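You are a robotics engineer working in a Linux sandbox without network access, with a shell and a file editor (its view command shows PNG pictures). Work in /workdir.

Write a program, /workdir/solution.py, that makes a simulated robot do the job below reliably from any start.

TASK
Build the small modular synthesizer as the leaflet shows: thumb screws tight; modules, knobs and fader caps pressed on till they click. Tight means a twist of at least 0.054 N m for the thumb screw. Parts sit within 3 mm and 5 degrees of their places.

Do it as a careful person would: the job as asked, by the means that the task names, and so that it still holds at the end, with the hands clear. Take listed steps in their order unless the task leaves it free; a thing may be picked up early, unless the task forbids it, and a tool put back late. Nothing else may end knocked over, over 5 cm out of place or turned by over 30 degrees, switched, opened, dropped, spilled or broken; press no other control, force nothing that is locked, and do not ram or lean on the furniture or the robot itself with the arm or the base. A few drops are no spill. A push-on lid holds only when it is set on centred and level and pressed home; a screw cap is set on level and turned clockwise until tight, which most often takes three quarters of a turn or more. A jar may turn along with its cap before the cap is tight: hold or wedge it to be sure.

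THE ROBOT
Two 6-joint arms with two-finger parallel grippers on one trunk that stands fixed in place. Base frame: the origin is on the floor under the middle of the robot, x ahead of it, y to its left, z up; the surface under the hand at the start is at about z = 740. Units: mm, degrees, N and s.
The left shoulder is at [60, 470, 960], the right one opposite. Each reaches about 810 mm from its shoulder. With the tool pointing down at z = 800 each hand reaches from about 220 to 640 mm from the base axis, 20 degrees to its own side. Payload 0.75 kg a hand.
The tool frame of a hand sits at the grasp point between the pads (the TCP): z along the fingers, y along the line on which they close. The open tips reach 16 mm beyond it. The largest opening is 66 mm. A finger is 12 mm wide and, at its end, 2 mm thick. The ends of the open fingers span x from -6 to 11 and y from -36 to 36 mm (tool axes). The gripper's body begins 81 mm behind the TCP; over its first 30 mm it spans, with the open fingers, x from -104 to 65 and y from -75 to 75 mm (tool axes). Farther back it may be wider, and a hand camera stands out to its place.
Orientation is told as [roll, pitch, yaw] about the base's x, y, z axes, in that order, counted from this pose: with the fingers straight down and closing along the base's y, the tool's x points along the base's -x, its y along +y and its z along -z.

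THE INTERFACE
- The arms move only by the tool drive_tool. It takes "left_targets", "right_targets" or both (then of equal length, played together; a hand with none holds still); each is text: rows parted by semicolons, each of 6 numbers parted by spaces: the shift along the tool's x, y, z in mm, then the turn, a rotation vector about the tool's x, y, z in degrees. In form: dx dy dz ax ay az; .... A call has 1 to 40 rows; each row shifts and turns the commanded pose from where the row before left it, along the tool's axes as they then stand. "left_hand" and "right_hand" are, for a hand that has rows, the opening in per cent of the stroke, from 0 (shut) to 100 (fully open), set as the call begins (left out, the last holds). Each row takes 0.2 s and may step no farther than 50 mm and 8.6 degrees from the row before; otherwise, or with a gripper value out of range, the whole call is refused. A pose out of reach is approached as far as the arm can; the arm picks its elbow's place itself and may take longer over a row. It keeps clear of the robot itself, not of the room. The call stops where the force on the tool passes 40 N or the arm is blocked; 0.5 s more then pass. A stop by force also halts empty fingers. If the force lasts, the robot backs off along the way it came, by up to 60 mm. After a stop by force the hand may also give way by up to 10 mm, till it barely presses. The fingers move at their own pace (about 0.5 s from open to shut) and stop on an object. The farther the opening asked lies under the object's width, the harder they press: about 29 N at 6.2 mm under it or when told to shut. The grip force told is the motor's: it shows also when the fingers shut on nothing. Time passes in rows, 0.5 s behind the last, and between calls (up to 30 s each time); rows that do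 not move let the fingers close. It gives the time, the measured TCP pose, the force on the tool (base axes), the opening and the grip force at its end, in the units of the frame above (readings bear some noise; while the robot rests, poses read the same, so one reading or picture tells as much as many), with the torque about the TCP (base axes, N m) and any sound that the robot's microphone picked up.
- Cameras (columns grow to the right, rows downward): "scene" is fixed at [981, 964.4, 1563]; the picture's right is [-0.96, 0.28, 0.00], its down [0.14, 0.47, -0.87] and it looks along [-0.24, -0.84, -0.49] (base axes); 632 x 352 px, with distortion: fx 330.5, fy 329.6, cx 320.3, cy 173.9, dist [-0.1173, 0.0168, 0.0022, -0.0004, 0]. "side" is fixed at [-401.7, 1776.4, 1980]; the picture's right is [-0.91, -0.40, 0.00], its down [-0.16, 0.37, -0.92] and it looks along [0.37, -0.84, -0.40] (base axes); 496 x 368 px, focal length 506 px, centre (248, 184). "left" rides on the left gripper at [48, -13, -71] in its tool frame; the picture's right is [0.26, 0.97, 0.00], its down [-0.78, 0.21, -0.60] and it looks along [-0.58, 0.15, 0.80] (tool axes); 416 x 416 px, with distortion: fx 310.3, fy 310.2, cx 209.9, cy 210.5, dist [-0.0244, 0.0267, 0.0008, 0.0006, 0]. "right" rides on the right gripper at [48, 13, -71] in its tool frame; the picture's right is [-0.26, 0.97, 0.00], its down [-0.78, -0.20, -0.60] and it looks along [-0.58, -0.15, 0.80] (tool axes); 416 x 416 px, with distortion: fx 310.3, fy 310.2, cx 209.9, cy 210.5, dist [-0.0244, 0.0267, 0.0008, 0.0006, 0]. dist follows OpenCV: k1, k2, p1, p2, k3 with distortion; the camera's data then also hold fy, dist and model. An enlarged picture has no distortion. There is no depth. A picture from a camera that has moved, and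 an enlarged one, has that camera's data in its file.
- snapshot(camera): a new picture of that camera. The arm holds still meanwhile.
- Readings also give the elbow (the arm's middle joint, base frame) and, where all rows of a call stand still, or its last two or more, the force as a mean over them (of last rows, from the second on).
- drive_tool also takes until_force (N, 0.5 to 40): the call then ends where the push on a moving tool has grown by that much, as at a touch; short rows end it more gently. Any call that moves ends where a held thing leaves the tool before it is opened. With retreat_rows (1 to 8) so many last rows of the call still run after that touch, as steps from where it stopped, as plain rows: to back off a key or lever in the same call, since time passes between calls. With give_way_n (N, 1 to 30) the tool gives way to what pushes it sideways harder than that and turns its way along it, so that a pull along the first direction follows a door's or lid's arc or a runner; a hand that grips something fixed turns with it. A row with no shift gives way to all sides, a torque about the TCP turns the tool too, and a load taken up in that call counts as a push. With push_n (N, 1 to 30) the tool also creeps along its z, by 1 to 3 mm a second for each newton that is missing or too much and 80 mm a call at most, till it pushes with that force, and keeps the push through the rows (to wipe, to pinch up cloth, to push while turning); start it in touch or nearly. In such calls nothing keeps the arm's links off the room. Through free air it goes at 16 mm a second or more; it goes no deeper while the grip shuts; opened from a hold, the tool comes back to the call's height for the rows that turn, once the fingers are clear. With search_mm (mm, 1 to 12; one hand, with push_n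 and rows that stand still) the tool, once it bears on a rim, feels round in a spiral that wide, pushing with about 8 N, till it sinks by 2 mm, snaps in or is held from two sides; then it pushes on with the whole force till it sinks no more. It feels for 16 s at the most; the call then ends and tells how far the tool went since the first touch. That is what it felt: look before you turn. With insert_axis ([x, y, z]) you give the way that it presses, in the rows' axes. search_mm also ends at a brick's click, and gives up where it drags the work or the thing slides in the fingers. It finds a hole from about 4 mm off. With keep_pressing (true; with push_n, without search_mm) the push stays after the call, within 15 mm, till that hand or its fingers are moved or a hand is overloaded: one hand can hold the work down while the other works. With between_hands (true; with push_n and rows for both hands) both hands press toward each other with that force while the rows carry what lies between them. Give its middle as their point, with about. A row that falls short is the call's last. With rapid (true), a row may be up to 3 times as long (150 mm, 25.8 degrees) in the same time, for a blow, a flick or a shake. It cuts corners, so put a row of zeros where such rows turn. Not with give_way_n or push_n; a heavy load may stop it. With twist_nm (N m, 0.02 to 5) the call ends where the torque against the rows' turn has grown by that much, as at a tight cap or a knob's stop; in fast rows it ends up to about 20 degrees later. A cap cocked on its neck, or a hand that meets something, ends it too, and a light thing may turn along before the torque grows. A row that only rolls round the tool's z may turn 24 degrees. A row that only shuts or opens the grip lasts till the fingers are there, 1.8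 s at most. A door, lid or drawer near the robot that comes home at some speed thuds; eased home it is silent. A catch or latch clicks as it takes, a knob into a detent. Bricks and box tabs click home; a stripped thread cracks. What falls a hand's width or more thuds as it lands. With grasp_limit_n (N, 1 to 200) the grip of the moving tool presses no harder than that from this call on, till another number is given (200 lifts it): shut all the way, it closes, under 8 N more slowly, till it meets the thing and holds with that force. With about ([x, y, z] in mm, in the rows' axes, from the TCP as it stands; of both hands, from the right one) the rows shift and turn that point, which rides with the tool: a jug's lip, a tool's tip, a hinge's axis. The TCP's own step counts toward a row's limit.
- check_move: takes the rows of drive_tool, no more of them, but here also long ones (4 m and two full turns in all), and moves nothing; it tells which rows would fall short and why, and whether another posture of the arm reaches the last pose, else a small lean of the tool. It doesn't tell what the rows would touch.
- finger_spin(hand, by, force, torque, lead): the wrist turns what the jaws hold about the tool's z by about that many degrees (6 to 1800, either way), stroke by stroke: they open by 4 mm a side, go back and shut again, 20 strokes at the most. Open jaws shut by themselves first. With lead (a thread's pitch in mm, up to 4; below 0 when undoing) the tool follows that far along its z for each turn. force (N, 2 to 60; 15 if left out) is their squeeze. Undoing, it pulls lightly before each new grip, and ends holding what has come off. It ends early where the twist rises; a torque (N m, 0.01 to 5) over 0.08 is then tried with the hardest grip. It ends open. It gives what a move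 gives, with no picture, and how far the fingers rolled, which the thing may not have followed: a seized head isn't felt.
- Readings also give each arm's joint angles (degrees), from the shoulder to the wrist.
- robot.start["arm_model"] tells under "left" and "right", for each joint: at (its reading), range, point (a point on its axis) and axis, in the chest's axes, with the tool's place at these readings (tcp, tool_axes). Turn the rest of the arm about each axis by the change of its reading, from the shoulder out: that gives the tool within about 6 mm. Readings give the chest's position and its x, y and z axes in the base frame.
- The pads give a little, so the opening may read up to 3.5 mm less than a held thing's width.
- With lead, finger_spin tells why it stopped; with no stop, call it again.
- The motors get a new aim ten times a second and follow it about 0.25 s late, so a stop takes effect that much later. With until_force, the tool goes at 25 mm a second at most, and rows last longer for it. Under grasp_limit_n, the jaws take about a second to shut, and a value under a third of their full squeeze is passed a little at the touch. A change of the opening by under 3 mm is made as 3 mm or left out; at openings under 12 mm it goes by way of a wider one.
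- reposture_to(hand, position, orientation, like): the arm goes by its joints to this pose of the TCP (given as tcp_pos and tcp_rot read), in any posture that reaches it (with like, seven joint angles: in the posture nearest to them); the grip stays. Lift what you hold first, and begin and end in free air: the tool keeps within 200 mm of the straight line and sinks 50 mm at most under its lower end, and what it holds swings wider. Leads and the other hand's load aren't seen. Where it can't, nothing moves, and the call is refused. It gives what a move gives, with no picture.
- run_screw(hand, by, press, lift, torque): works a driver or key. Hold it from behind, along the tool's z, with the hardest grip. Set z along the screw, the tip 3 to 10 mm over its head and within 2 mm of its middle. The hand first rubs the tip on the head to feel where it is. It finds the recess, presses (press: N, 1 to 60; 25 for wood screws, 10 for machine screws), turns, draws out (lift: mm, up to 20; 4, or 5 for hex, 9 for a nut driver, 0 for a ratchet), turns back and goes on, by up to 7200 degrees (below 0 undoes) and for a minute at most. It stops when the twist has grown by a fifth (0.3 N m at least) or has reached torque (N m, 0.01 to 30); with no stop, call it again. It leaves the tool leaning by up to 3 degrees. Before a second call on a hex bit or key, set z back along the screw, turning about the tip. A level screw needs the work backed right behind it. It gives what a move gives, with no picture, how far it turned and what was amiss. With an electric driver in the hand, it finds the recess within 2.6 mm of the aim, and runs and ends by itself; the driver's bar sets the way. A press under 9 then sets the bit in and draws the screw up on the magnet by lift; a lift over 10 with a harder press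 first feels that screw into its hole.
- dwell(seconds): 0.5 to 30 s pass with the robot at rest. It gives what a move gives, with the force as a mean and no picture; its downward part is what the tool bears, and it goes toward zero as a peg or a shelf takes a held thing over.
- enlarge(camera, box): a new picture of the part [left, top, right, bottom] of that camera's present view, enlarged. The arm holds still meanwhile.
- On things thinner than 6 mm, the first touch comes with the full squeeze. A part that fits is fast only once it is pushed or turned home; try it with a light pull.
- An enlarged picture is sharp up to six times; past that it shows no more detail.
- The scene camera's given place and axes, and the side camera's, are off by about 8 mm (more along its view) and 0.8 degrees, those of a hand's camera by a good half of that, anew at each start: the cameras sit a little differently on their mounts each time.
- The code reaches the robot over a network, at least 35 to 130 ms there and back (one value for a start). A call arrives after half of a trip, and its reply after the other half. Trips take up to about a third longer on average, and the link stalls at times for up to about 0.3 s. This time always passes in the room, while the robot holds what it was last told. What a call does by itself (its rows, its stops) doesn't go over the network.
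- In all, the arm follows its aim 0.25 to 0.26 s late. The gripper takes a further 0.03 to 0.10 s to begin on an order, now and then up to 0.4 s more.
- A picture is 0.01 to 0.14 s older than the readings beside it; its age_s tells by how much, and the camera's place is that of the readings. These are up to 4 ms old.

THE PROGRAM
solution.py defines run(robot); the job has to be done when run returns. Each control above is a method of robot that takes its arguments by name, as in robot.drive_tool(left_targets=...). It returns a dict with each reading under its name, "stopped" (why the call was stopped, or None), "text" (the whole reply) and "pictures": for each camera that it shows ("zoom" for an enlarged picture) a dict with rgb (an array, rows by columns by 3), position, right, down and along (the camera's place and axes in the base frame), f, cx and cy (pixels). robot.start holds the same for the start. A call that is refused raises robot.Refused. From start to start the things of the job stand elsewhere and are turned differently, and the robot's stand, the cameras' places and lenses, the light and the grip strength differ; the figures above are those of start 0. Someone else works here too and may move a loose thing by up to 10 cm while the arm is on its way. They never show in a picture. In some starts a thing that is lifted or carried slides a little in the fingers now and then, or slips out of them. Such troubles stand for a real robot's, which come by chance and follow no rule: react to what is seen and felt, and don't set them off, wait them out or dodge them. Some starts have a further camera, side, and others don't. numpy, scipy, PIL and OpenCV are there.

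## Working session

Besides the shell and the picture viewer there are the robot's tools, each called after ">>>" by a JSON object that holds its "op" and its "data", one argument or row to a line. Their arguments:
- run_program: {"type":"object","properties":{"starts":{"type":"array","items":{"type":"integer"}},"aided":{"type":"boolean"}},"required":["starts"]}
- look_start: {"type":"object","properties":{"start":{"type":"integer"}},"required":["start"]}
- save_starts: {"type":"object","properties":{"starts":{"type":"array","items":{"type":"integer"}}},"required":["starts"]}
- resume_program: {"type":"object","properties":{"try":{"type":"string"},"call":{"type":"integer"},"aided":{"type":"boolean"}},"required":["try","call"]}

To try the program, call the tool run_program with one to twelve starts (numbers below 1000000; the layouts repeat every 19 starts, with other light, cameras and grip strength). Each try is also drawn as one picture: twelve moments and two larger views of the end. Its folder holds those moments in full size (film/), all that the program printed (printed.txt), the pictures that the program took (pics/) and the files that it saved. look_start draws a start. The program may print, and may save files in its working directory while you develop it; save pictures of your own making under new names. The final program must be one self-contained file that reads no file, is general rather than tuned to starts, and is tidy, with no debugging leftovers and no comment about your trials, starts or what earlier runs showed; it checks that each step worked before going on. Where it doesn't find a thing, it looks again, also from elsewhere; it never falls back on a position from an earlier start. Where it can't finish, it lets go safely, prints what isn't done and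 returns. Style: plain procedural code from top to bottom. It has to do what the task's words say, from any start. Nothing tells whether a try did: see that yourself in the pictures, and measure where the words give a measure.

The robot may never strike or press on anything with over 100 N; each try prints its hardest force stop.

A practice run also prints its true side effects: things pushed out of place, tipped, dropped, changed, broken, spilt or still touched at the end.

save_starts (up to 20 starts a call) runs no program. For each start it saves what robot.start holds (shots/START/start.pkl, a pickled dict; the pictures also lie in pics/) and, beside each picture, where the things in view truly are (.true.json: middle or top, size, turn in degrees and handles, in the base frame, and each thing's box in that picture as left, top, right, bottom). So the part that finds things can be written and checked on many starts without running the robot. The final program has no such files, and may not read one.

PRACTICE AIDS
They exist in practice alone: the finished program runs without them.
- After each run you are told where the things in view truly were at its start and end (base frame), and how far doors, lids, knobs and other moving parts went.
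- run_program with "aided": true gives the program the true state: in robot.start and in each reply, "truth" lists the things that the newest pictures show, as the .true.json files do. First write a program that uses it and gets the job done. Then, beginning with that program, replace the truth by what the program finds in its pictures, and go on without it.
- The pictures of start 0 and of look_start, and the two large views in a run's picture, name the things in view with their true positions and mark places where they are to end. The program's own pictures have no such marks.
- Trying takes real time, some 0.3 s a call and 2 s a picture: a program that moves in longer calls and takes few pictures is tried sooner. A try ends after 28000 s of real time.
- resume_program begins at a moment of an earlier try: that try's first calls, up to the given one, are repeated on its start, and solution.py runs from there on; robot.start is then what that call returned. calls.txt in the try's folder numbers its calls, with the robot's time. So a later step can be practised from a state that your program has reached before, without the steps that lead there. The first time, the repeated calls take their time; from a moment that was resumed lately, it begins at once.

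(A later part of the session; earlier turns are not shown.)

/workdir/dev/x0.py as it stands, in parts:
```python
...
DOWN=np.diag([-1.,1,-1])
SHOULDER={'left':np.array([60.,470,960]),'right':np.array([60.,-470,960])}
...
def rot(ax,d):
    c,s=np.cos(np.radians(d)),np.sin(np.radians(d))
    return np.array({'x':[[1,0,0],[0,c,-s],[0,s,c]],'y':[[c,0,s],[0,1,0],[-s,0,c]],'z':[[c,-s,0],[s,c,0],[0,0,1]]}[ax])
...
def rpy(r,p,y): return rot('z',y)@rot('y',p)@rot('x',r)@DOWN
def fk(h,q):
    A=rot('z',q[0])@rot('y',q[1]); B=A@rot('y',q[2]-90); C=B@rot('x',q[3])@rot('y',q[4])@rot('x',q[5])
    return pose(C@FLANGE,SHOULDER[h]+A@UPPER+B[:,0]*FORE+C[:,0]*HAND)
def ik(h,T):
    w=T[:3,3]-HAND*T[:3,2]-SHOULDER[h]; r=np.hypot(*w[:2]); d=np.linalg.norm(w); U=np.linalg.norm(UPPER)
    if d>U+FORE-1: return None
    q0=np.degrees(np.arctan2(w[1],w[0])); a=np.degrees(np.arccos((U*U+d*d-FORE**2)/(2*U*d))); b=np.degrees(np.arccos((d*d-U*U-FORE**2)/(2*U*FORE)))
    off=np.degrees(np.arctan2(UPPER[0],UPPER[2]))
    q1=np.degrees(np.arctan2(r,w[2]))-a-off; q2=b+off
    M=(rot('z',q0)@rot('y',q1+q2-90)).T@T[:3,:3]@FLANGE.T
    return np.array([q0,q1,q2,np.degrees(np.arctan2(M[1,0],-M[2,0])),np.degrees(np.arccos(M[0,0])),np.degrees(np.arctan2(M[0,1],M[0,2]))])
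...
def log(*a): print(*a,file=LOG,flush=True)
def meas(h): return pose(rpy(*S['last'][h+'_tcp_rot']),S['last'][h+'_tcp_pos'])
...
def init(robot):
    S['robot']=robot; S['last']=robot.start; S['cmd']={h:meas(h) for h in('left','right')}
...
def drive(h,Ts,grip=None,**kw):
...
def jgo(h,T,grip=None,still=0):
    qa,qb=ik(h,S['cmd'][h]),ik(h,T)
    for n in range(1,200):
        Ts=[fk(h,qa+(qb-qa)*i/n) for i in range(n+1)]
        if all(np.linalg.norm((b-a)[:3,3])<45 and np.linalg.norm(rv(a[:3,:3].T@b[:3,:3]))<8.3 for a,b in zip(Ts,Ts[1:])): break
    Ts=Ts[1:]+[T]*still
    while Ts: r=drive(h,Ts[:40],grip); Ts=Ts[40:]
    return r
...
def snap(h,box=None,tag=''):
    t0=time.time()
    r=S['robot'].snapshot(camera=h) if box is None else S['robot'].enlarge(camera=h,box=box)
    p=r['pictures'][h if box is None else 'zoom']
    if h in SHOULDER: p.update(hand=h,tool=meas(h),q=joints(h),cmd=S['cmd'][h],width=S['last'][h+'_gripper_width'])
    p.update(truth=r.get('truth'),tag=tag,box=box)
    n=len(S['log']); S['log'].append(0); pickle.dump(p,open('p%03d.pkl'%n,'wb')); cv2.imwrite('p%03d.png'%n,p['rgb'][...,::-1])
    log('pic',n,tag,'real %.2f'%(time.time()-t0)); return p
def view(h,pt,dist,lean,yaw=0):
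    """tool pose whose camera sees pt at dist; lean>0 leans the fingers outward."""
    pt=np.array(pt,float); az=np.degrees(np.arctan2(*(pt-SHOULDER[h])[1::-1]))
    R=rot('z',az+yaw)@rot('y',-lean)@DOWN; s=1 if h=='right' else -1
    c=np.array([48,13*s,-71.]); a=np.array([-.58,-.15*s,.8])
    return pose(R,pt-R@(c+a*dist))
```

View /workdir/v/a.png

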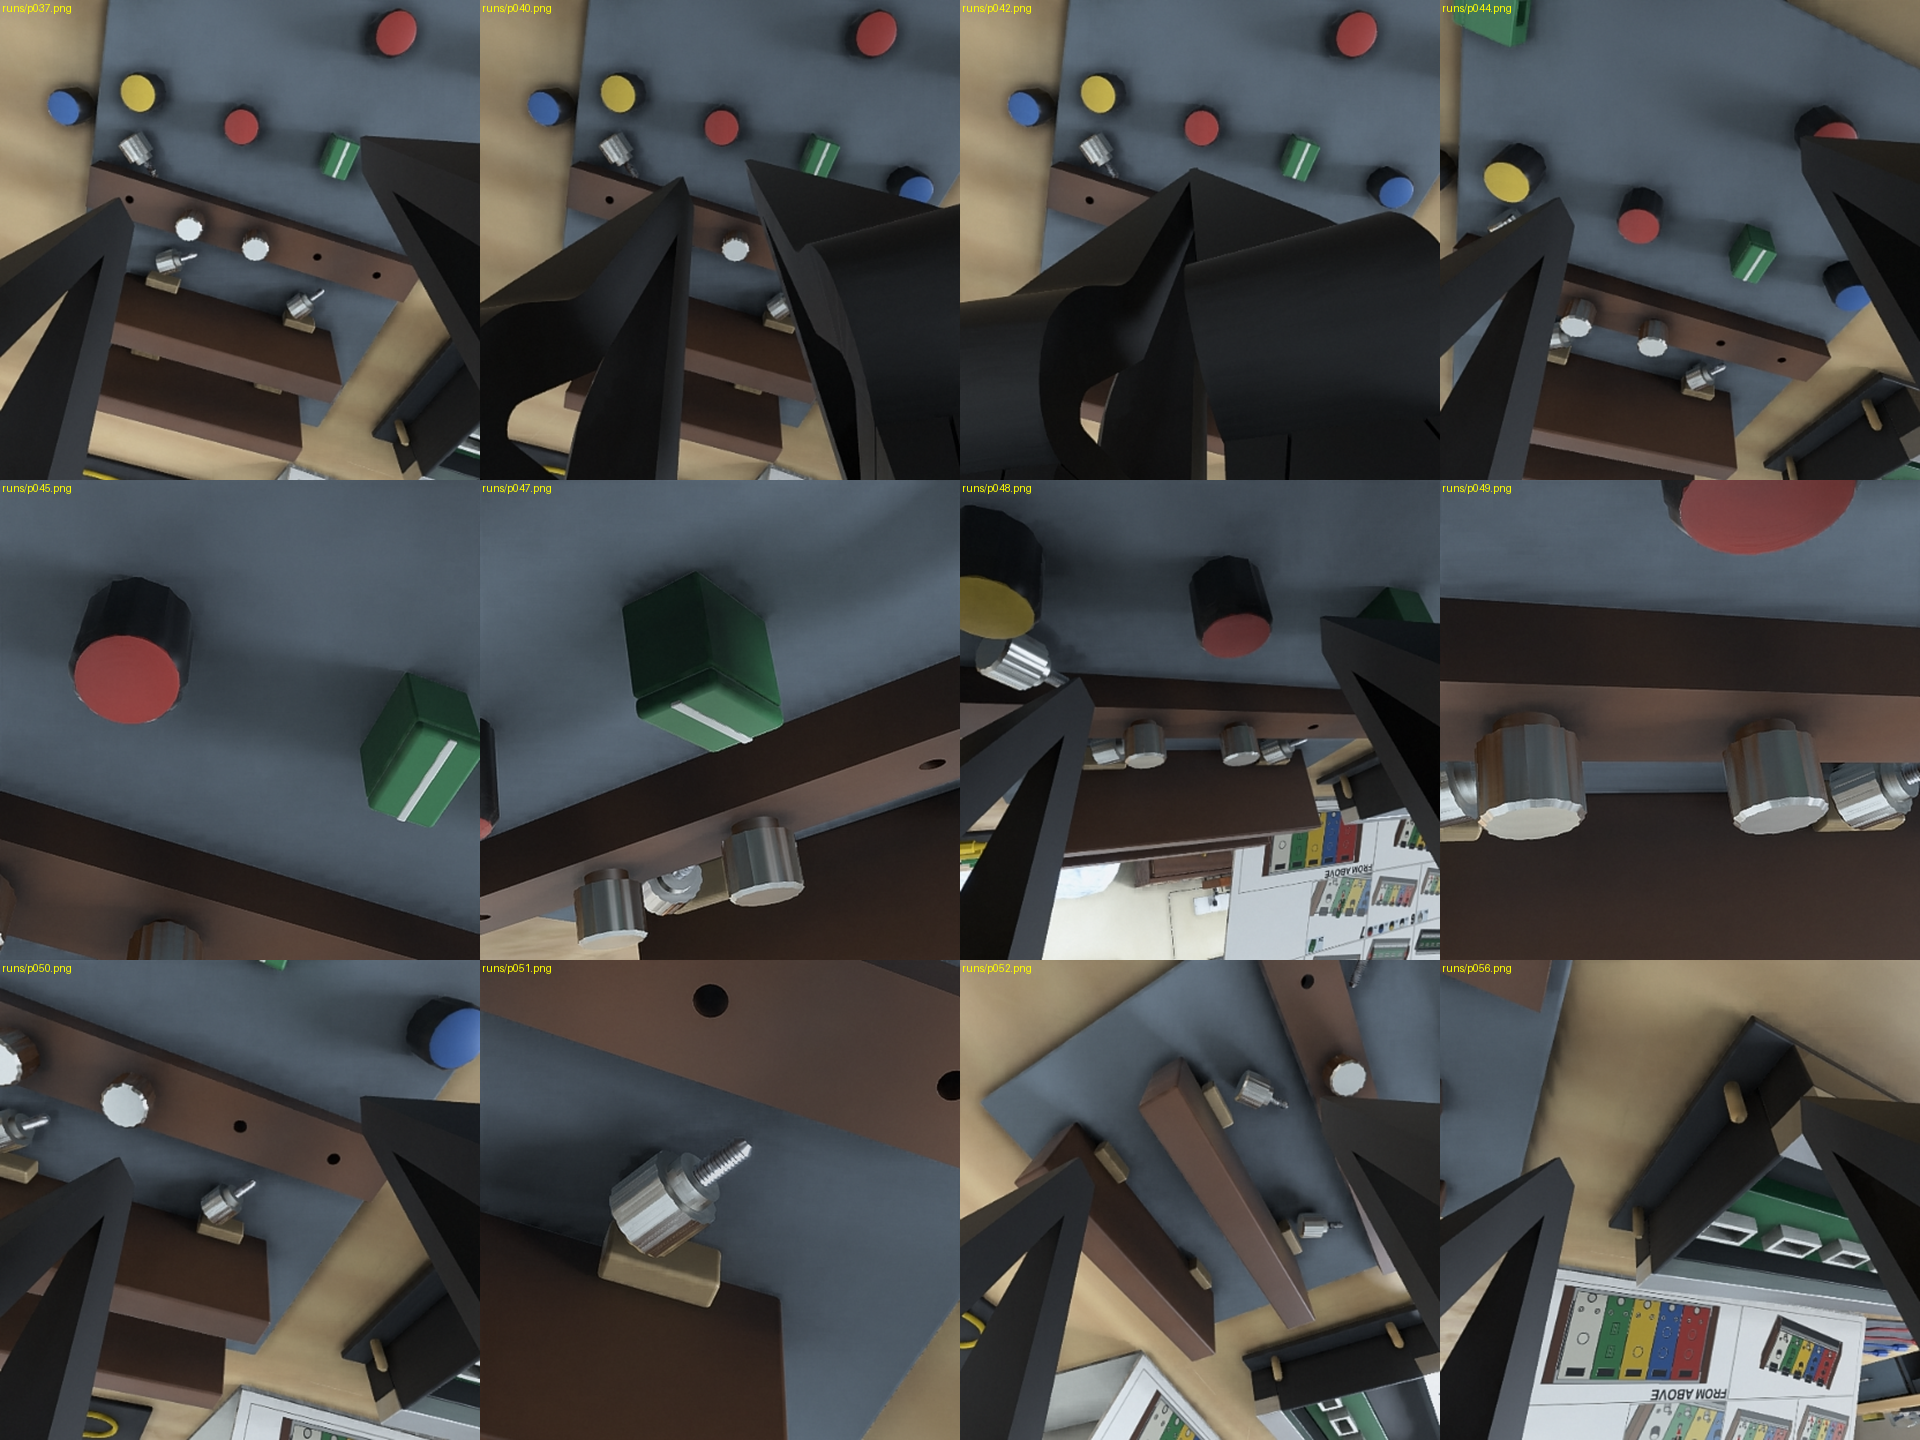

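View /workdir/v/b.png

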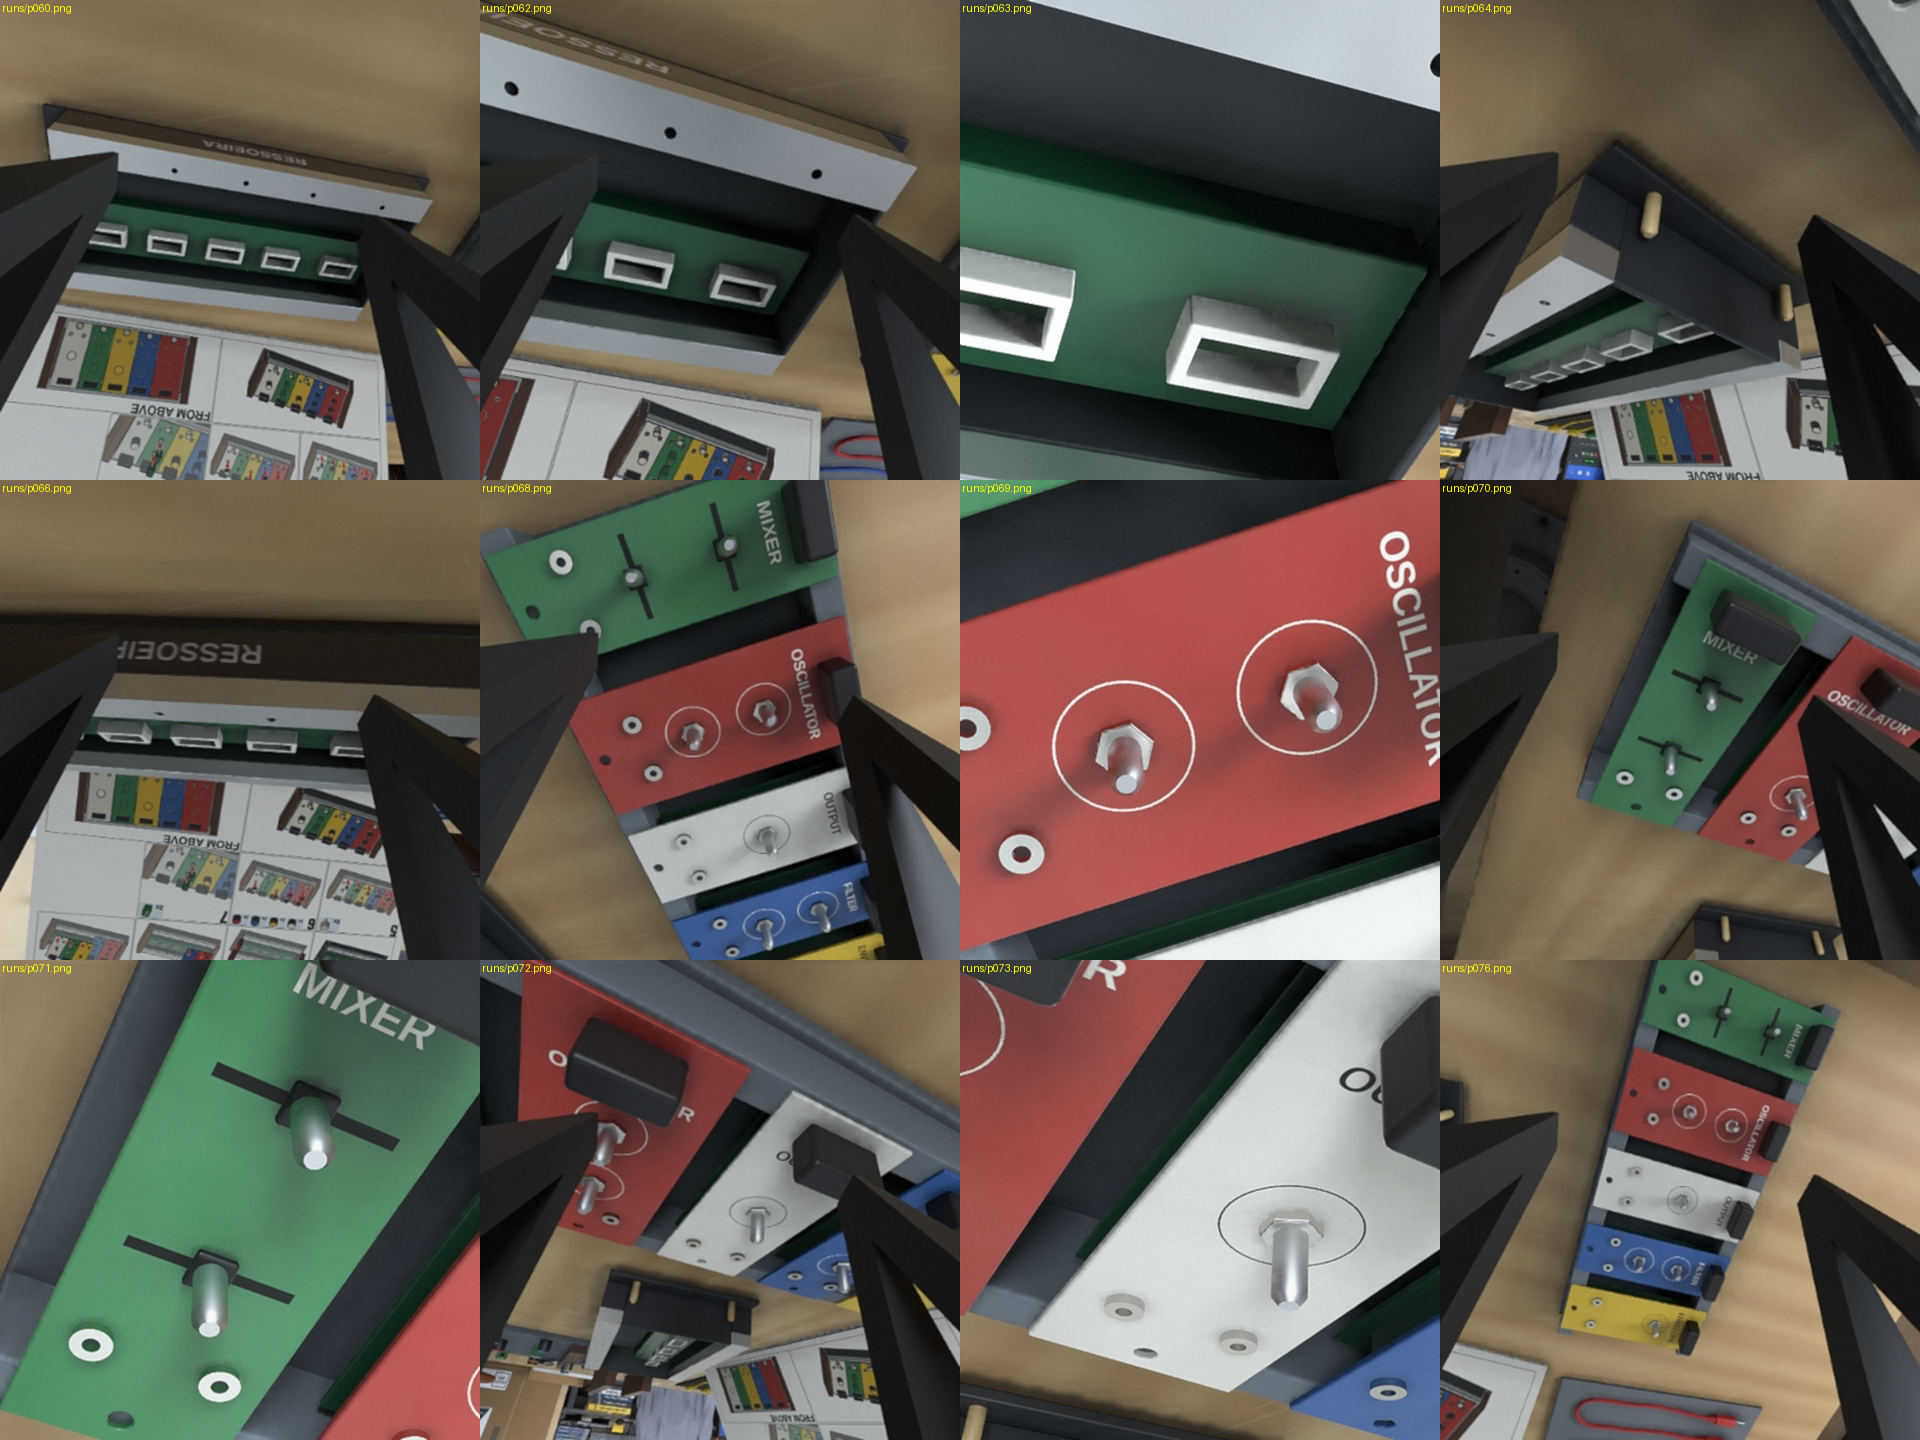

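```bash
cd /workdir; mkdir -p src; cat > src/10_geometry.py <<'E'
# ---------------------------------------------------------------- poses

DEG = np.pi / 180
X, Y, Z = np.eye(3)
inv = np.linalg.inv
norm = np.linalg.norm


def unit(v):
    return v / np.maximum(norm(v, axis=-1, keepdims=True), 1e-9)


def turn(vector):
    """The rotation matrix of a rotation vector in degrees."""
    return cv2.Rodrigues(np.asarray(vector, float) * DEG)[0]


def turn_of(R):
    """The rotation vector, in degrees, of a rotation or a pose (or of a stack of them)."""
    return Rotation.from_matrix(R[..., :3, :3]).as_rotvec(degrees=True)


def angle_between(a, b):
    return np.arccos(np.clip(np.sum(unit(a) * unit(b), -1), -1, 1)) / DEG


def pose(R=np.eye(3), at=(0, 0, 0)):
    T = np.zeros(np.broadcast_shapes(np.shape(R)[:-2], np.shape(at)[:-1]) + (4, 4))
    T[..., :3, :3], T[..., :3, 3], T[..., 3, 3] = R, at, 1
    return T


def shifted(T, by):
    return pose(at=by) @ T


def nudged(T, step):
    """T shifted by step[:3] and turned about its own origin by step[3:]."""
    return pose(turn(step[3:]) @ T[:3, :3], T[:3, 3] + step[:3])


def step_between(A, B):
    """The step that nudges pose A to pose B."""
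    return np.r_[B[:3, 3] - A[:3, 3], turn_of(B[:3, :3] @ A[:3, :3].T)]


def apply(T, points):
    """Points (or one point) carried by a pose, or by each pose of a stack."""
    points = np.asarray(points, float)
    if points.ndim == 1:
        return T[..., :3, :3] @ points + T[..., :3, 3]
    return points @ np.swapaxes(T[..., :3, :3], -1, -2) + T[..., None, :3, 3]


def about(axis, degrees):
    """Rotations about coordinate axis 0, 1 or 2, for one angle or an array of angles."""
    a = np.asarray(degrees, float) * DEG
    i, j = (axis + 1) % 3, (axis + 2) % 3
    R = np.zeros(a.shape + (3, 3))
    R[..., axis, axis] = 1
    R[..., i, i] = R[..., j, j] = np.cos(a)
    R[..., j, i], R[..., i, j] = np.sin(a), -np.sin(a)
    return R


def heading(v):
    return np.arctan2(v[..., 1], v[..., 0]) / DEG


# ---------------------------------------------------------------- solids

PAINT = {
    'table': (170, 140, 95), 'board': (92, 104, 116), 'walnut': (104, 74, 62), 'beech': (165, 140, 100),
    'black': (44, 45, 48), 'hole': (25, 25, 25), 'rail': (165, 170, 178), 'steel': (165, 165, 165),
    'pcb': (48, 92, 62), 'holder': (95, 102, 112), 'finger': (42, 42, 44), 'mat': (80, 82, 90),
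    'red': (172, 62, 58), 'blue': (58, 92, 160), 'yellow': (195, 168, 58), 'green': (62, 130, 80),
    'white': (200, 200, 195),
}
PAINTS = list(PAINT)
PAINT_RGB = np.array(list(PAINT.values()), float)
BLOCK_FACES = [(0, 1, 3, 2), (4, 6, 7, 5), (0, 4, 5, 1), (2, 3, 7, 6), (0, 2, 6, 4), (1, 5, 7, 3)]
BLOCK_EDGES = [(a, a | bit) for a in range(8) for bit in (1, 2, 4) if not a & bit]


def box(paint, xs, ys, zs, blur=0.15):
    """A block. blur tells, in mm, how well a picture's edges follow its own; None: not at all."""
    corners = np.array(list(itertools.product(sorted(xs), sorted(ys), sorted(zs))), float)
    return {'paint': paint, 'corners': corners, 'radius': 0, 'blur': blur}


def rod(paint, x, y, radius, zs, blur=0.15):
    return {**box(paint, span(x, 2 * radius), span(y, 2 * radius), zs, blur), 'radius': radius}


def wedge(paint, low, high, blur=0.15):
    """A block that tapers between two sections, each (xs, ys, z)."""
    corners = [(sorted(xs)[i], sorted(ys)[j], z) for i in (0, 1) for j in (0, 1) for xs, ys, z in (low, high)]
    return {'paint': paint, 'corners': np.array(corners, float), 'radius': 0, 'blur': blur}


def span(middle, size):
    return middle - size / 2, middle + size / 2


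def edge_marks(solid):
    """Rows of point, direction and radius along a solid's edges; a radius marks a rod's outline."""
    corners, radius, marks = solid['corners'], solid['radius'], []

    def along(a, b, offset=0):
        count = int(np.clip(1.6 * norm(b - a) ** 0.55, 0, 40)) if norm(b - a) > 2.5 else 0
        marks.extend([*(a + (b - a) * (i + 1) / (count + 1)), *unit(b - a), offset] for i in range(count))

    if radius:
        low, high = corners[::2].mean(0), corners[1::2].mean(0)
        for end in (low, high) if high[2] - low[2] > 0.5 else (high,):
            for R in about(2, np.linspace(0, 360, 2 * int(4 + radius), endpoint=False)):
                marks.append([*(end + radius * R[:, 0]), *R[:, 1], 0])
        along(low, high, radius)
        along(low, high, -radius)
    else:
        flat = corners[1, 2] - corners[0, 2] < 0.5
        for a, b in BLOCK_EDGES:
            if a % 2 or not flat:
                along(corners[a], corners[b])
    return marks


def shape(solids):
    """Solids gathered in arrays: their faces as planes and their edges as marks."""
    corners = np.array([s['corners'] for s in solids])
    quads = corners[:, BLOCK_FACES]
    normals = unit(np.cross(quads[:, :, 2] - quads[:, :, 0], quads[:, :, 3] - quads[:, :, 1]))
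    centre = corners.mean(1)
    marks = [m + [i, s['blur']] for i, s in enumerate(solids) if s['blur'] for m in edge_marks(s)]
    return {'corners': corners, 'normals': normals, 'offsets': np.sum(normals * quads.mean(2), -1),
            'centre': centre, 'extent': norm(corners - centre[:, None], axis=-1).max(1),
            'radius': np.array([s['radius'] for s in solids], float),
            'paint': np.array([PAINTS.index(s['paint']) for s in solids]),
            'marks': np.array(marks, float).reshape(-1, 9)}


def scenery(placed):
    """The solids of (shape, pose) pairs, all in one frame."""
    pieces = []
    for owner, (form, T) in enumerate(placed):
        normals, count = form['normals'] @ T[:3, :3].T, len(form['paint'])
        pieces.append({'normals': normals, 'offsets': form['offsets'] + normals @ T[:3, 3],
                       'centre': apply(T, form['centre']), 'axis': np.tile(T[:3, 2], (count, 1)),
                       'owner': np.full(count, owner), 'index': np.arange(count),
                       'extent': form['extent'], 'radius': form['radius'], 'paint': form['paint']})
    return {key: np.concatenate([piece[key] for piece in pieces]) for key in pieces[0]}


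def cast(scene, eye, rays):
    """For unit rays from eye: the distance to the first solid, that solid (or -1) and its normal."""
    towards = scene['centre'] - eye
    ahead = rays @ towards.T
    ray, solid = np.nonzero(np.sum(towards ** 2, 1) - np.maximum(ahead, 0) ** 2 < scene['extent'] ** 2)
    normals = scene['normals'][solid]
    slope = np.einsum('nij,nj->ni', normals, rays[ray]) + 1e-12
    reach = (scene['offsets'] - scene['normals'] @ eye)[solid] / slope
    entries = np.where(slope < 0, reach, -1e9)
    face, rows = entries.argmax(1), np.arange(len(ray))
    enter, leave, normal = entries[rows, face], np.where(slope > 0, reach, 1e9).min(1), normals[rows, face]
    k = np.flatnonzero((scene['radius'][solid] > 0) & (enter < leave))
    axis, start, way = scene['axis'][solid[k]], -towards[solid[k]], rays[ray[k]]
    start, way = (v - axis * np.sum(v * axis, 1, keepdims=True) for v in (start, way))
    a, b = np.sum(way ** 2, 1) + 1e-12, np.sum(way * start, 1)
    inside = b * b - a * (np.sum(start ** 2, 1) - scene['radius'][solid[k]] ** 2)
    root = np.sqrt(np.maximum(inside, 0))
    near = (-b - root) / a
    normal[k] = np.where((near > enter[k])[:, None], unit(start + way * near[:, None]), normal[k])
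    enter[k] = np.maximum(enter[k], near)
    leave[k] = np.where(inside > 0, np.minimum(leave[k], (root - b) / a), -1e9)
    hits = np.flatnonzero((enter < leave) & (enter > 0))
    hits = hits[np.argsort(-enter[hits])]
    depth, first, facing = np.full(len(rays), 1e5), np.full(len(rays), -1), np.tile(Z, (len(rays), 1))
    depth[ray[hits]], first[ray[hits]], facing[ray[hits]] = enter[hits], solid[hits], normal[hits]
    return depth, first, facing


def clearance(scene, points, limit=30.0):
    """About how far each point is from the nearest solid, up to limit."""
    flat = points.reshape(-1, 3)
    point, solid = np.nonzero(cdist(flat, scene['centre']) < scene['extent'] + limit)
    beyond = np.einsum('nij,nj->ni', scene['normals'][solid], flat[point]) - scene['offsets'][solid]
    k = np.flatnonzero(scene['radius'][solid] > 0)
    radial = norm(np.cross(flat[point[k]] - scene['centre'][solid[k]], scene['axis'][solid[k]]), axis=1)
    beyond[k, 0], beyond[k, 1:4] = radial - scene['radius'][solid[k]], -1e3
    gaps = np.full(len(flat), limit)
    np.minimum.at(gaps, point, norm(np.maximum(beyond, 0), axis=1) + np.minimum(beyond.max(1), 0))
    return gaps.reshape(points.shape[:-1])


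E
cat > src/00_head.py <<'E'
"""Builds the small modular synthesizer: cheeks, modules, thumb screws, knobs and fader caps."""
import itertools

import cv2
import numpy as np
from scipy.spatial.distance import cdist
from scipy.spatial.transform import Rotation

E
cat > dev/v0.py <<'E'
exec(open('/workdir/src/00_head.py').read()); exec(open('/workdir/src/10_geometry.py').read())
import json,pickle,glob
def prep(p):
    K=np.array([[p['f'],0,p['cx']],[0,p.get('fy',p['f']),p['cy']],[0,0,1]]); K[:2,2]-=0.5
    rgb=p['rgb']
    if 'dist' in p:
        m=cv2.initUndistortRectifyMap(K,np.array(p['dist'],float),None,K,rgb.shape[1::-1],cv2.CV_32FC1); rgb=cv2.remap(rgb,*m,cv2.INTER_CUBIC,borderMode=cv2.BORDER_REPLICATE)
    R=Rotation.from_matrix(np.c_[p['right'],p['down'],p['along']]).as_matrix()
    return {**p,'K':K,'raw':rgb,'rgb':cv2.GaussianBlur(rgb.astype(np.float32),(0,0),0.7),'cam':pose(R,p['position']),'cam0':pose(R,p['position'])}
def load(f):
    if f.endswith('.pkl'): return prep(pickle.load(open(f,'rb')))
    p=json.load(open(f[:-4]+'.json')); p['rgb']=cv2.imread(f)[...,::-1].copy(); return prep(p)
def project(view,P):
    c=(P-view['cam'][:3,3])@view['cam'][:3,:3]; z=np.maximum(c[...,2:],1)
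    return c[...,:2]/z*np.diag(view['K'])[:2]+view['K'][:2,2]
def rays_of(view,uv):
    d=(uv-view['K'][:2,2])/np.diag(view['K'])[:2]
    return unit(d@view['cam'][:3,:2].T+view['cam'][:3,2])
def sample(im,uv): return cv2.remap(im,uv.astype(np.float32),None,cv2.INTER_LINEAR,borderMode=cv2.BORDER_REPLICATE)
def shade(scene,first,facing): return PAINT_RGB[scene['paint'][first]]*(0.55+0.45*np.clip(facing[:,2:],-0.3,1))
def visible_edges(view,placed):
    scene=scenery(placed); eye=view['cam'][:3,3]
    rows=np.concatenate([np.c_[apply(T,f['marks'][:,:3]),f['marks'][:,3:6]@T[:3,:3].T,f['marks'][:,6:],np.full(len(f['marks']),i),np.arange(len(f['marks']))] for i,(f,T) in enumerate(placed)])
    across=np.cross(rows[:,3:6],unit(rows[:,:3]-eye)); ok=norm(across,axis=1)>0.2; across=unit(across)
    P=rows[:,:3]+across*rows[:,6:7]*(1+0.5*(rows[:,6:7]/norm(np.cross(rows[:,3:6],rows[:,:3]-eye),axis=1,keepdims=True))**2); across=unit(np.cross(rows[:,3:6],P-eye)); uv=project(view,P)
    ok&=np.all((uv>3)&(uv<np.array(view['rgb'].shape[1::-1])-4),1)
    rows,across,P,uv=rows[ok],across[ok],P[ok],uv[ok]; n=len(P); dist=norm(P-eye,axis=1)
    depth,first,facing=cast(scene,eye,unit(np.r_[P-0.06*across,P+0.06*across]-eye))
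    col=shade(scene,first,facing).reshape(2,n,3); first=first.reshape(2,n); depth=depth.reshape(2,n)
    own=(scene['owner'][first]==rows[:,9])&(scene['index'][first]==rows[:,7])&(first>=0)
    ok=own.any(0)&(depth.min(0)>dist-1.0)&(norm(np.log(col[1]/col[0]),axis=1)>0.2)
    t=unit(project(view,P+0.1*rows[:,3:6])-uv); nrm=np.c_[-t[:,1],t[:,0]]
    sc=np.sum((project(view,P+0.1*across)-uv)*nrm,1)*10; nrm*=np.sign(sc)[:,None]
    e=dict(P=P,uv=uv,across=across,normal=nrm,scale=abs(sc),A=col[0],B=col[1],owner=rows[:,9].astype(int),blur=rows[:,8],mark=rows[:,10].astype(int),solid=rows[:,7].astype(int),pa=scene['paint'][first[0]],pb=scene['paint'][first[1]],rad=rows[:,6])
    return {k:v[ok] for k,v in e.items()}
def find_edges(view,e,reach):
    s=np.arange(-reach-2,reach+3); t=e['normal'][:,::-1]*[-1,1]
    uv=e['uv'][:,None]+s[:,None]*e['normal'][:,None]
    prof=sum(sample(view['rgb'],uv+k*t[:,None]) for k in(-1.5,0,1.5))/3
    d=np.log(e['B']/e['A']); d-=0.75*d.mean(1,keepdims=True); w=unit(d)/unit(e['A']+e['B'])
    g=np.einsum('nsc,nc->ns',prof[:,2:]-prof[:,:-2],w)/2
    lum=cv2.blur(norm(prof,axis=2),(9,1),borderType=cv2.BORDER_REPLICATE)[:,2:-2]+25
    a,b,c=g[:,:-2],g[:,1:-1],g[:,2:]
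    st=np.where((b>a)&(b>=c),b/lum,0); st[st<np.maximum(0.025,0.35*st.max(1,keepdims=True))]=0
    at=s[2:-2]+0.5*(a-c)/np.minimum(a-2*b+c,-1e-6)
    k=np.argsort(-st,1)[:,:3]
    return np.take_along_axis(at,k,1),np.take_along_axis(st,k,1)
def fit_cam(view,placed,sig=(6,6,6,4,4,4),reaches=(20,12,6,3),use=None):
    c0=view['cam'].copy()
    for reach in reaches:
        e=visible_edges(view,placed); at,st=find_edges(view,e,reach)
        J=-np.c_[e['across'],np.cross(e['P']-view['cam'][:3,3],e['across'])*DEG]*e['scale'][:,None]
        x=np.zeros(6); x0=step_between(view['cam'],c0); Pi=np.diag(1/np.array(sig,float)**2); sg=np.hypot(0.4,e['blur']*e['scale'])
        for it in range(8):
            wd=np.hypot(sg*1.5,reach*0.6*0.7**it)
            r=at-(J@x)[:,None]; like=np.sqrt(st)/(1+(r/wd[:,None])**2)**2; k=like.argmax(1); i=np.arange(len(k))
            r=r[i,k]; w=(st[i,k]>0)/(1+(r/wd)**2)**2/wd**2
            if use is not None: w*=np.isin(e['owner'],use)
            x+=np.linalg.solve((J.T*w)@J+Pi,J.T@(w*r)+Pi@(x0-x))
        view['cam']=nudged(view['cam'],x)
    e.update(r=r,w=w,J=J,found=e['uv']+at[i,k][:,None]*e['normal'],ok=(st[i,k]>0)&(abs(r)<2.5*sg)); return e
def overlay(view,placed,z=2,e=None):
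    im=cv2.resize(view['raw'],None,fx=z,fy=z,interpolation=cv2.INTER_CUBIC)[...,::-1].copy()
    for u in visible_edges(view,placed)['uv']: cv2.circle(im,tuple(np.round(((u+.5)*z-.5)*16).astype(int)),14,(255,0,255),-1,cv2.LINE_AA,4)
    return im
def rectify(view,T,z,xs,ys,res=4):
    gx,gy=np.meshgrid(np.arange(xs[0],xs[1],1/res),np.arange(ys[1],ys[0],-1/res))
    im=sample(view['raw'],project(view,apply(T,np.stack([gx,gy,gx*0+z],-1))))[...,::-1].copy()
    for x in range(int(np.ceil(xs[0]/10))*10,xs[1],10):
        for y in range(int(np.ceil(ys[0]/10))*10,ys[1],10): cv2.circle(im,(int((x-xs[0])*res),int((ys[1]-y)*res)),2 if x%50==0 and y%50==0 else 1,(255,0,255),-1)
    return im
TABLE=shape([box('table',(-500,1500),(-1500,1500),(700,740),None)])
E
cat > dev/t1.py <<'E'
exec(open('/workdir/dev/v0.py').read())
board=shape([box('board',(-145,145),(-100,100),(0,9)),box('walnut',span(-5,22),(-98,98),(9,21))]+[rod('hole',-5,y,2.2,(21,21.02)) for y in(-72,-36,0,36,72)]+[box('walnut',span(x,16),(-70,70),(9,55)) for x in(58,118)])
out=[]
v=load('runs/003_start0/pics/016_right.png'); B=pose(at=(380,-255,740)); pl=[(TABLE,pose()),(board,B)]
e=fit_cam(v,pl,reaches=(30,20,12,6,3)); print(step_between(v['cam0'],v['cam']),e['ok'].mean()); out.append(overlay(v,pl))
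W=dict(green=(46,260),red=(60,329),white=(50,398),blue=(46,462),yellow=(50,526))
pl=[(TABLE,pose())]+[(shape([box(c,span(0,w),(-64,64),(-2,0))]),pose(at=(x,330,776))) for c,(w,x) in W.items()]
v=load('runs/006_start0/p076.pkl'); e=fit_cam(v,pl,reaches=(30,20,12,6,3)); print(step_between(v['cam0'],v['cam']),e['ok'].mean()); out.append(overlay(v,pl))
r1=rectify(v,pose(at=(400,330,776)),0,(-208,208),(-80,80))
case=shape([box('black',(-149,149),(-70,70),(0,4)),box('black',(-132,132),(-70,70),(4,34)),box('rail',(-132,132),(-70,-48),(34,44)),box('rail',(-132,132),(48,70),(34,44))])
C=pose(about(2,-78),(474,35,740)); pl=[(TABLE,pose()),(case,C)]
v=load('runs/004_start1/pics/004_left.png'); e=fit_cam(v,pl,reaches=(30,20,12,6,3)); print(step_between(v['cam0'],v['cam']),e['ok'].mean())
r2=rectify(v,C,44,(-208,208),(-80,80))
cv2.imwrite('v/a.png',np.vstack([np.hstack(out),r1,r2]))
E
python3 dev/t1.py
```

```text
[ 2.34931992  3.12370727  0.68214727 -2.62866744  0.05968741 -2.83904229] 0.6308411214953271
[-1.0914675  -0.31801743 -9.75841434  2.49173291 -0.57711174 -2.96248243] 0.5694760820045558
[  0.73086061  -9.73609061 -10.94096201  -2.48473554  -1.94169035
   3.03430736] 0.6641604010025063
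```

View /workdir/v/a.png

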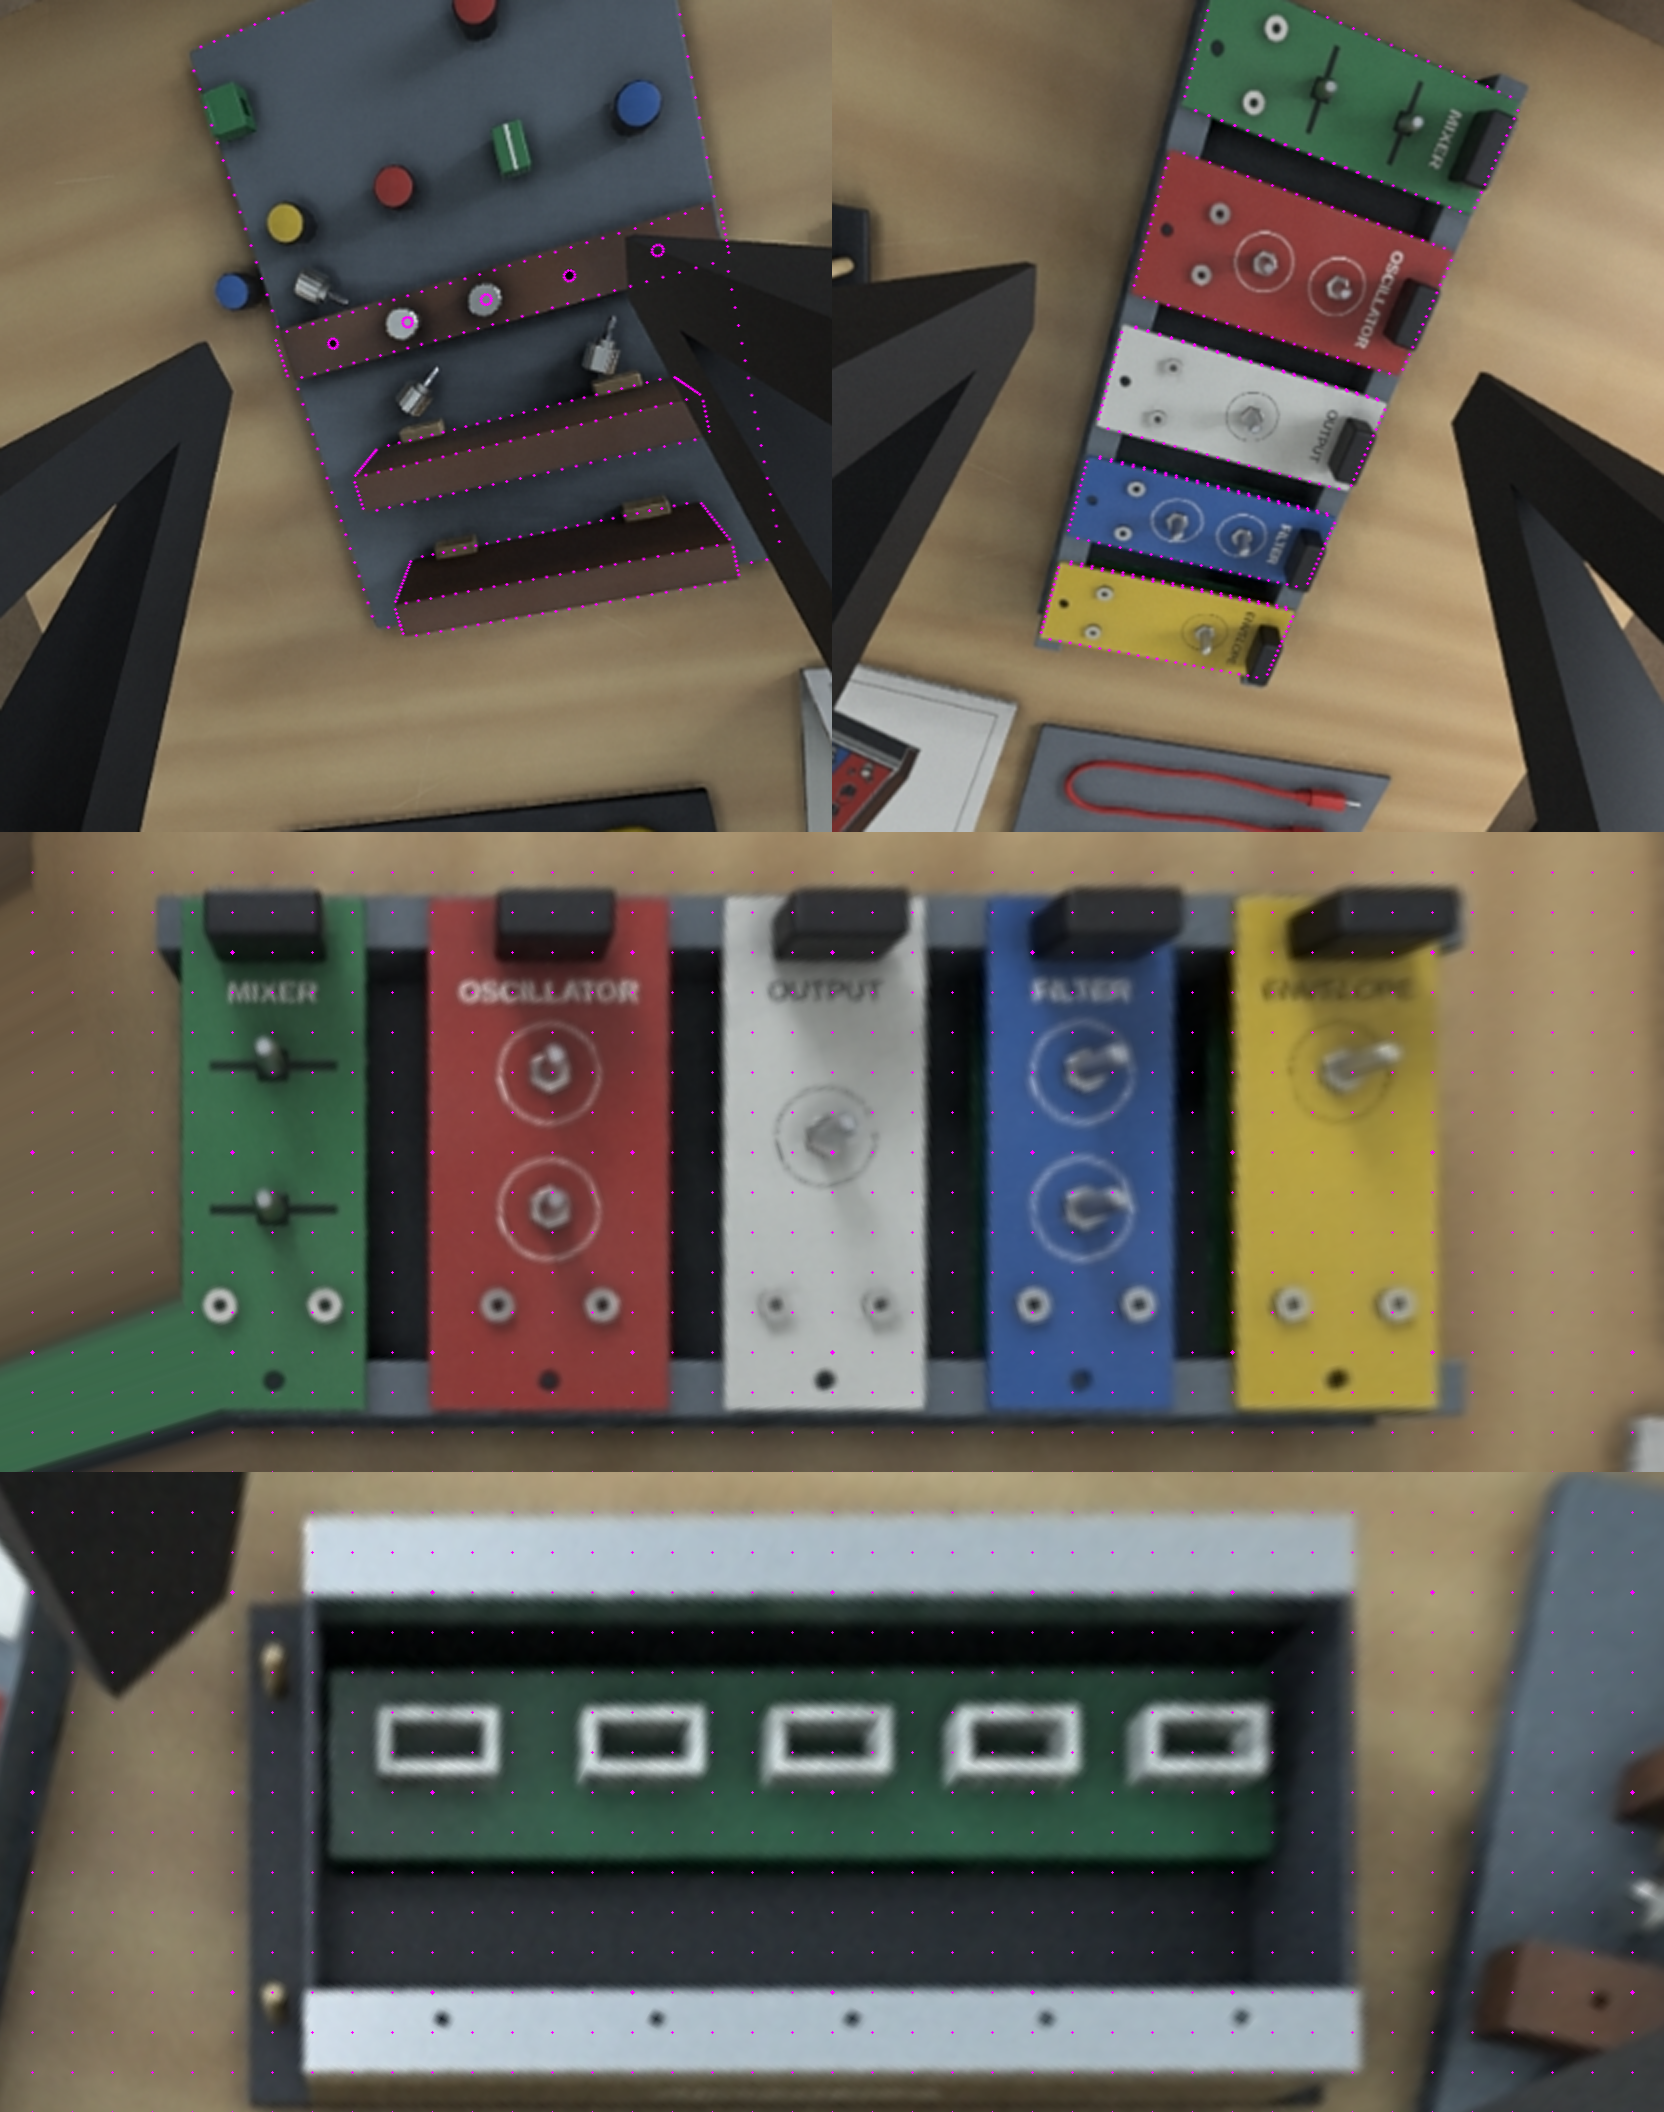

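```bash
cd /workdir
cat > dev/t2.py <<'E'
exec(open('/workdir/dev/v0.py').read())
out=[]
for i in (37,39,40):
    v=load('runs/006_start0/p%03d.pkl'%i); im=(255*(v['raw']/255.)**0.5).astype(np.uint8)[104:,:,::-1]; im=cv2.resize(im,None,fx=1.5,fy=1.5)
    for x in range(0,416,50):
        for y in range(150,416,50): cv2.circle(im,(int(x*1.5),int((y-104)*1.5)),2,(255,0,255),-1)
    out.append(im)
    print(inv(v['tool'])@v['cam'])
sc=cv2.imread('shots/3/pics/000_scene.png')[40:196,230:542]; sc=(255*(sc/255.)**0.6).astype(np.uint8)
s2=cv2.imread('runs/006_start0/p078.png')[60:216,250:562]; s2=(255*(s2/255.)**0.6).astype(np.uint8)
cv2.imwrite('v/a.png',np.vstack([np.hstack(out),cv2.resize(np.hstack([sc,s2]),None,fx=3,fy=3,interpolation=cv2.INTER_CUBIC)]))
E
python3 dev/t2.py | tail -4
cat dev/x0.py > solution.py; cat >> solution.py <<'E'
def dither(h,T,amp,n,rep=1):
    q=ik(h,T); Ts=[]
    for i in range(n): Ts+=[fk(h,q+amp*(-1)**i*(1-i/n))]*rep
    return drive(h,Ts+[T])
def run(robot):
    init(robot); rng=np.random.default_rng(int(robot.start['left_tcp_pos'][0]*10))
    tr={t['name']:t for t in robot.start['truth'][::-1]}
    case=np.array(tr['small synthesizer case']['centre']); board=np.array(tr['walnut cheek']['centre'])-[58,0,15]; mod=np.array(tr['output module']['centre'])
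    jgo('left',pose(DOWN,[330,330,1000]))
    sc=robot.start['pictures']['scene']
    for yaw in (0,90,45):
        T=pose(rpy(0,0,yaw),[330,-100,900]); jgo('right',T); d=T[:3,3]+[0,0,80]-sc['position']; z=d@sc['along']
        u=np.array([d@sc['right'],d@sc['down']])/z*sc['f']+[sc['cx'],sc['cy']]; r=150/z*sc['f']
        snap('scene',[int(v) for v in (*(u-r),*(u+r))],tag=meas('right').round(2).tolist())
    for h,pts in (('right',(board,board,board,case-[0,70,0])),('left',(mod,mod,case+[0,70,0]))):
        n=0
        while n<26:
            pt=pts[n%len(pts)]+rng.normal(size=3)*[30,20,0]
            T=view(h,pt,rng.uniform(190,330),rng.uniform(-15,15),rng.uniform(-150,150) if n%2 else rng.uniform(-60,60))
            az=np.degrees(np.arctan2(*(pt-SHOULDER[h])[1::-1])); L=rot('z',az)@rot('y',-rng.uniform(0,30))@rot('x',rng.normal()*10)@rot('z',-az)
            T=pose(p=pt)@pose(L)@pose(p=-pt)@T; q=ik(h,T)
            low=min((T@[x,y,-81,1])[2] for x in(-104,65) for y in(-75,75)); far=max((T@[x,y,-81,1])[0] for x in(-104,65) for y in(-75,75))
            if q is None or T[2,3]<850 or low<850 or far>case[0]+150 or not 20<q[4]<105 or abs(q[5])>165 or abs(q[3])>100 or q[2]<25: continue
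            jgo(h,T); snap(h,tag='cal'); n+=1
            if n%9==0:
                D=np.array([.35,.8,-.6,.3,.3,.3])
                for k,nn,rep in ((1.5,8,1),(3,8,1),(5,8,1),(3,4,1),(3,14,1),(2,6,2)):
                    log('dither',k,nn,rep); dither(h,pose(p=rng.normal(size=3)*2)@T,D*k,nn,rep); snap(h,tag='dith')
        jgo(h,pose(DOWN,[330,-330 if h=='right' else 330,1000]))
E
```

```text
[[-2.55610719e-01 -7.76291656e-01 -5.76224283e-01  4.80334200e+01]
 [ 9.66779668e-01 -2.04948889e-01 -1.52751519e-01  1.24729375e+01]
 [ 4.83202874e-04 -5.96126847e-01  8.02890123e-01 -7.00707956e+01]
 [ 0.00000000e+00  0.00000000e+00  0.00000000e+00  1.00000000e+00]]
```

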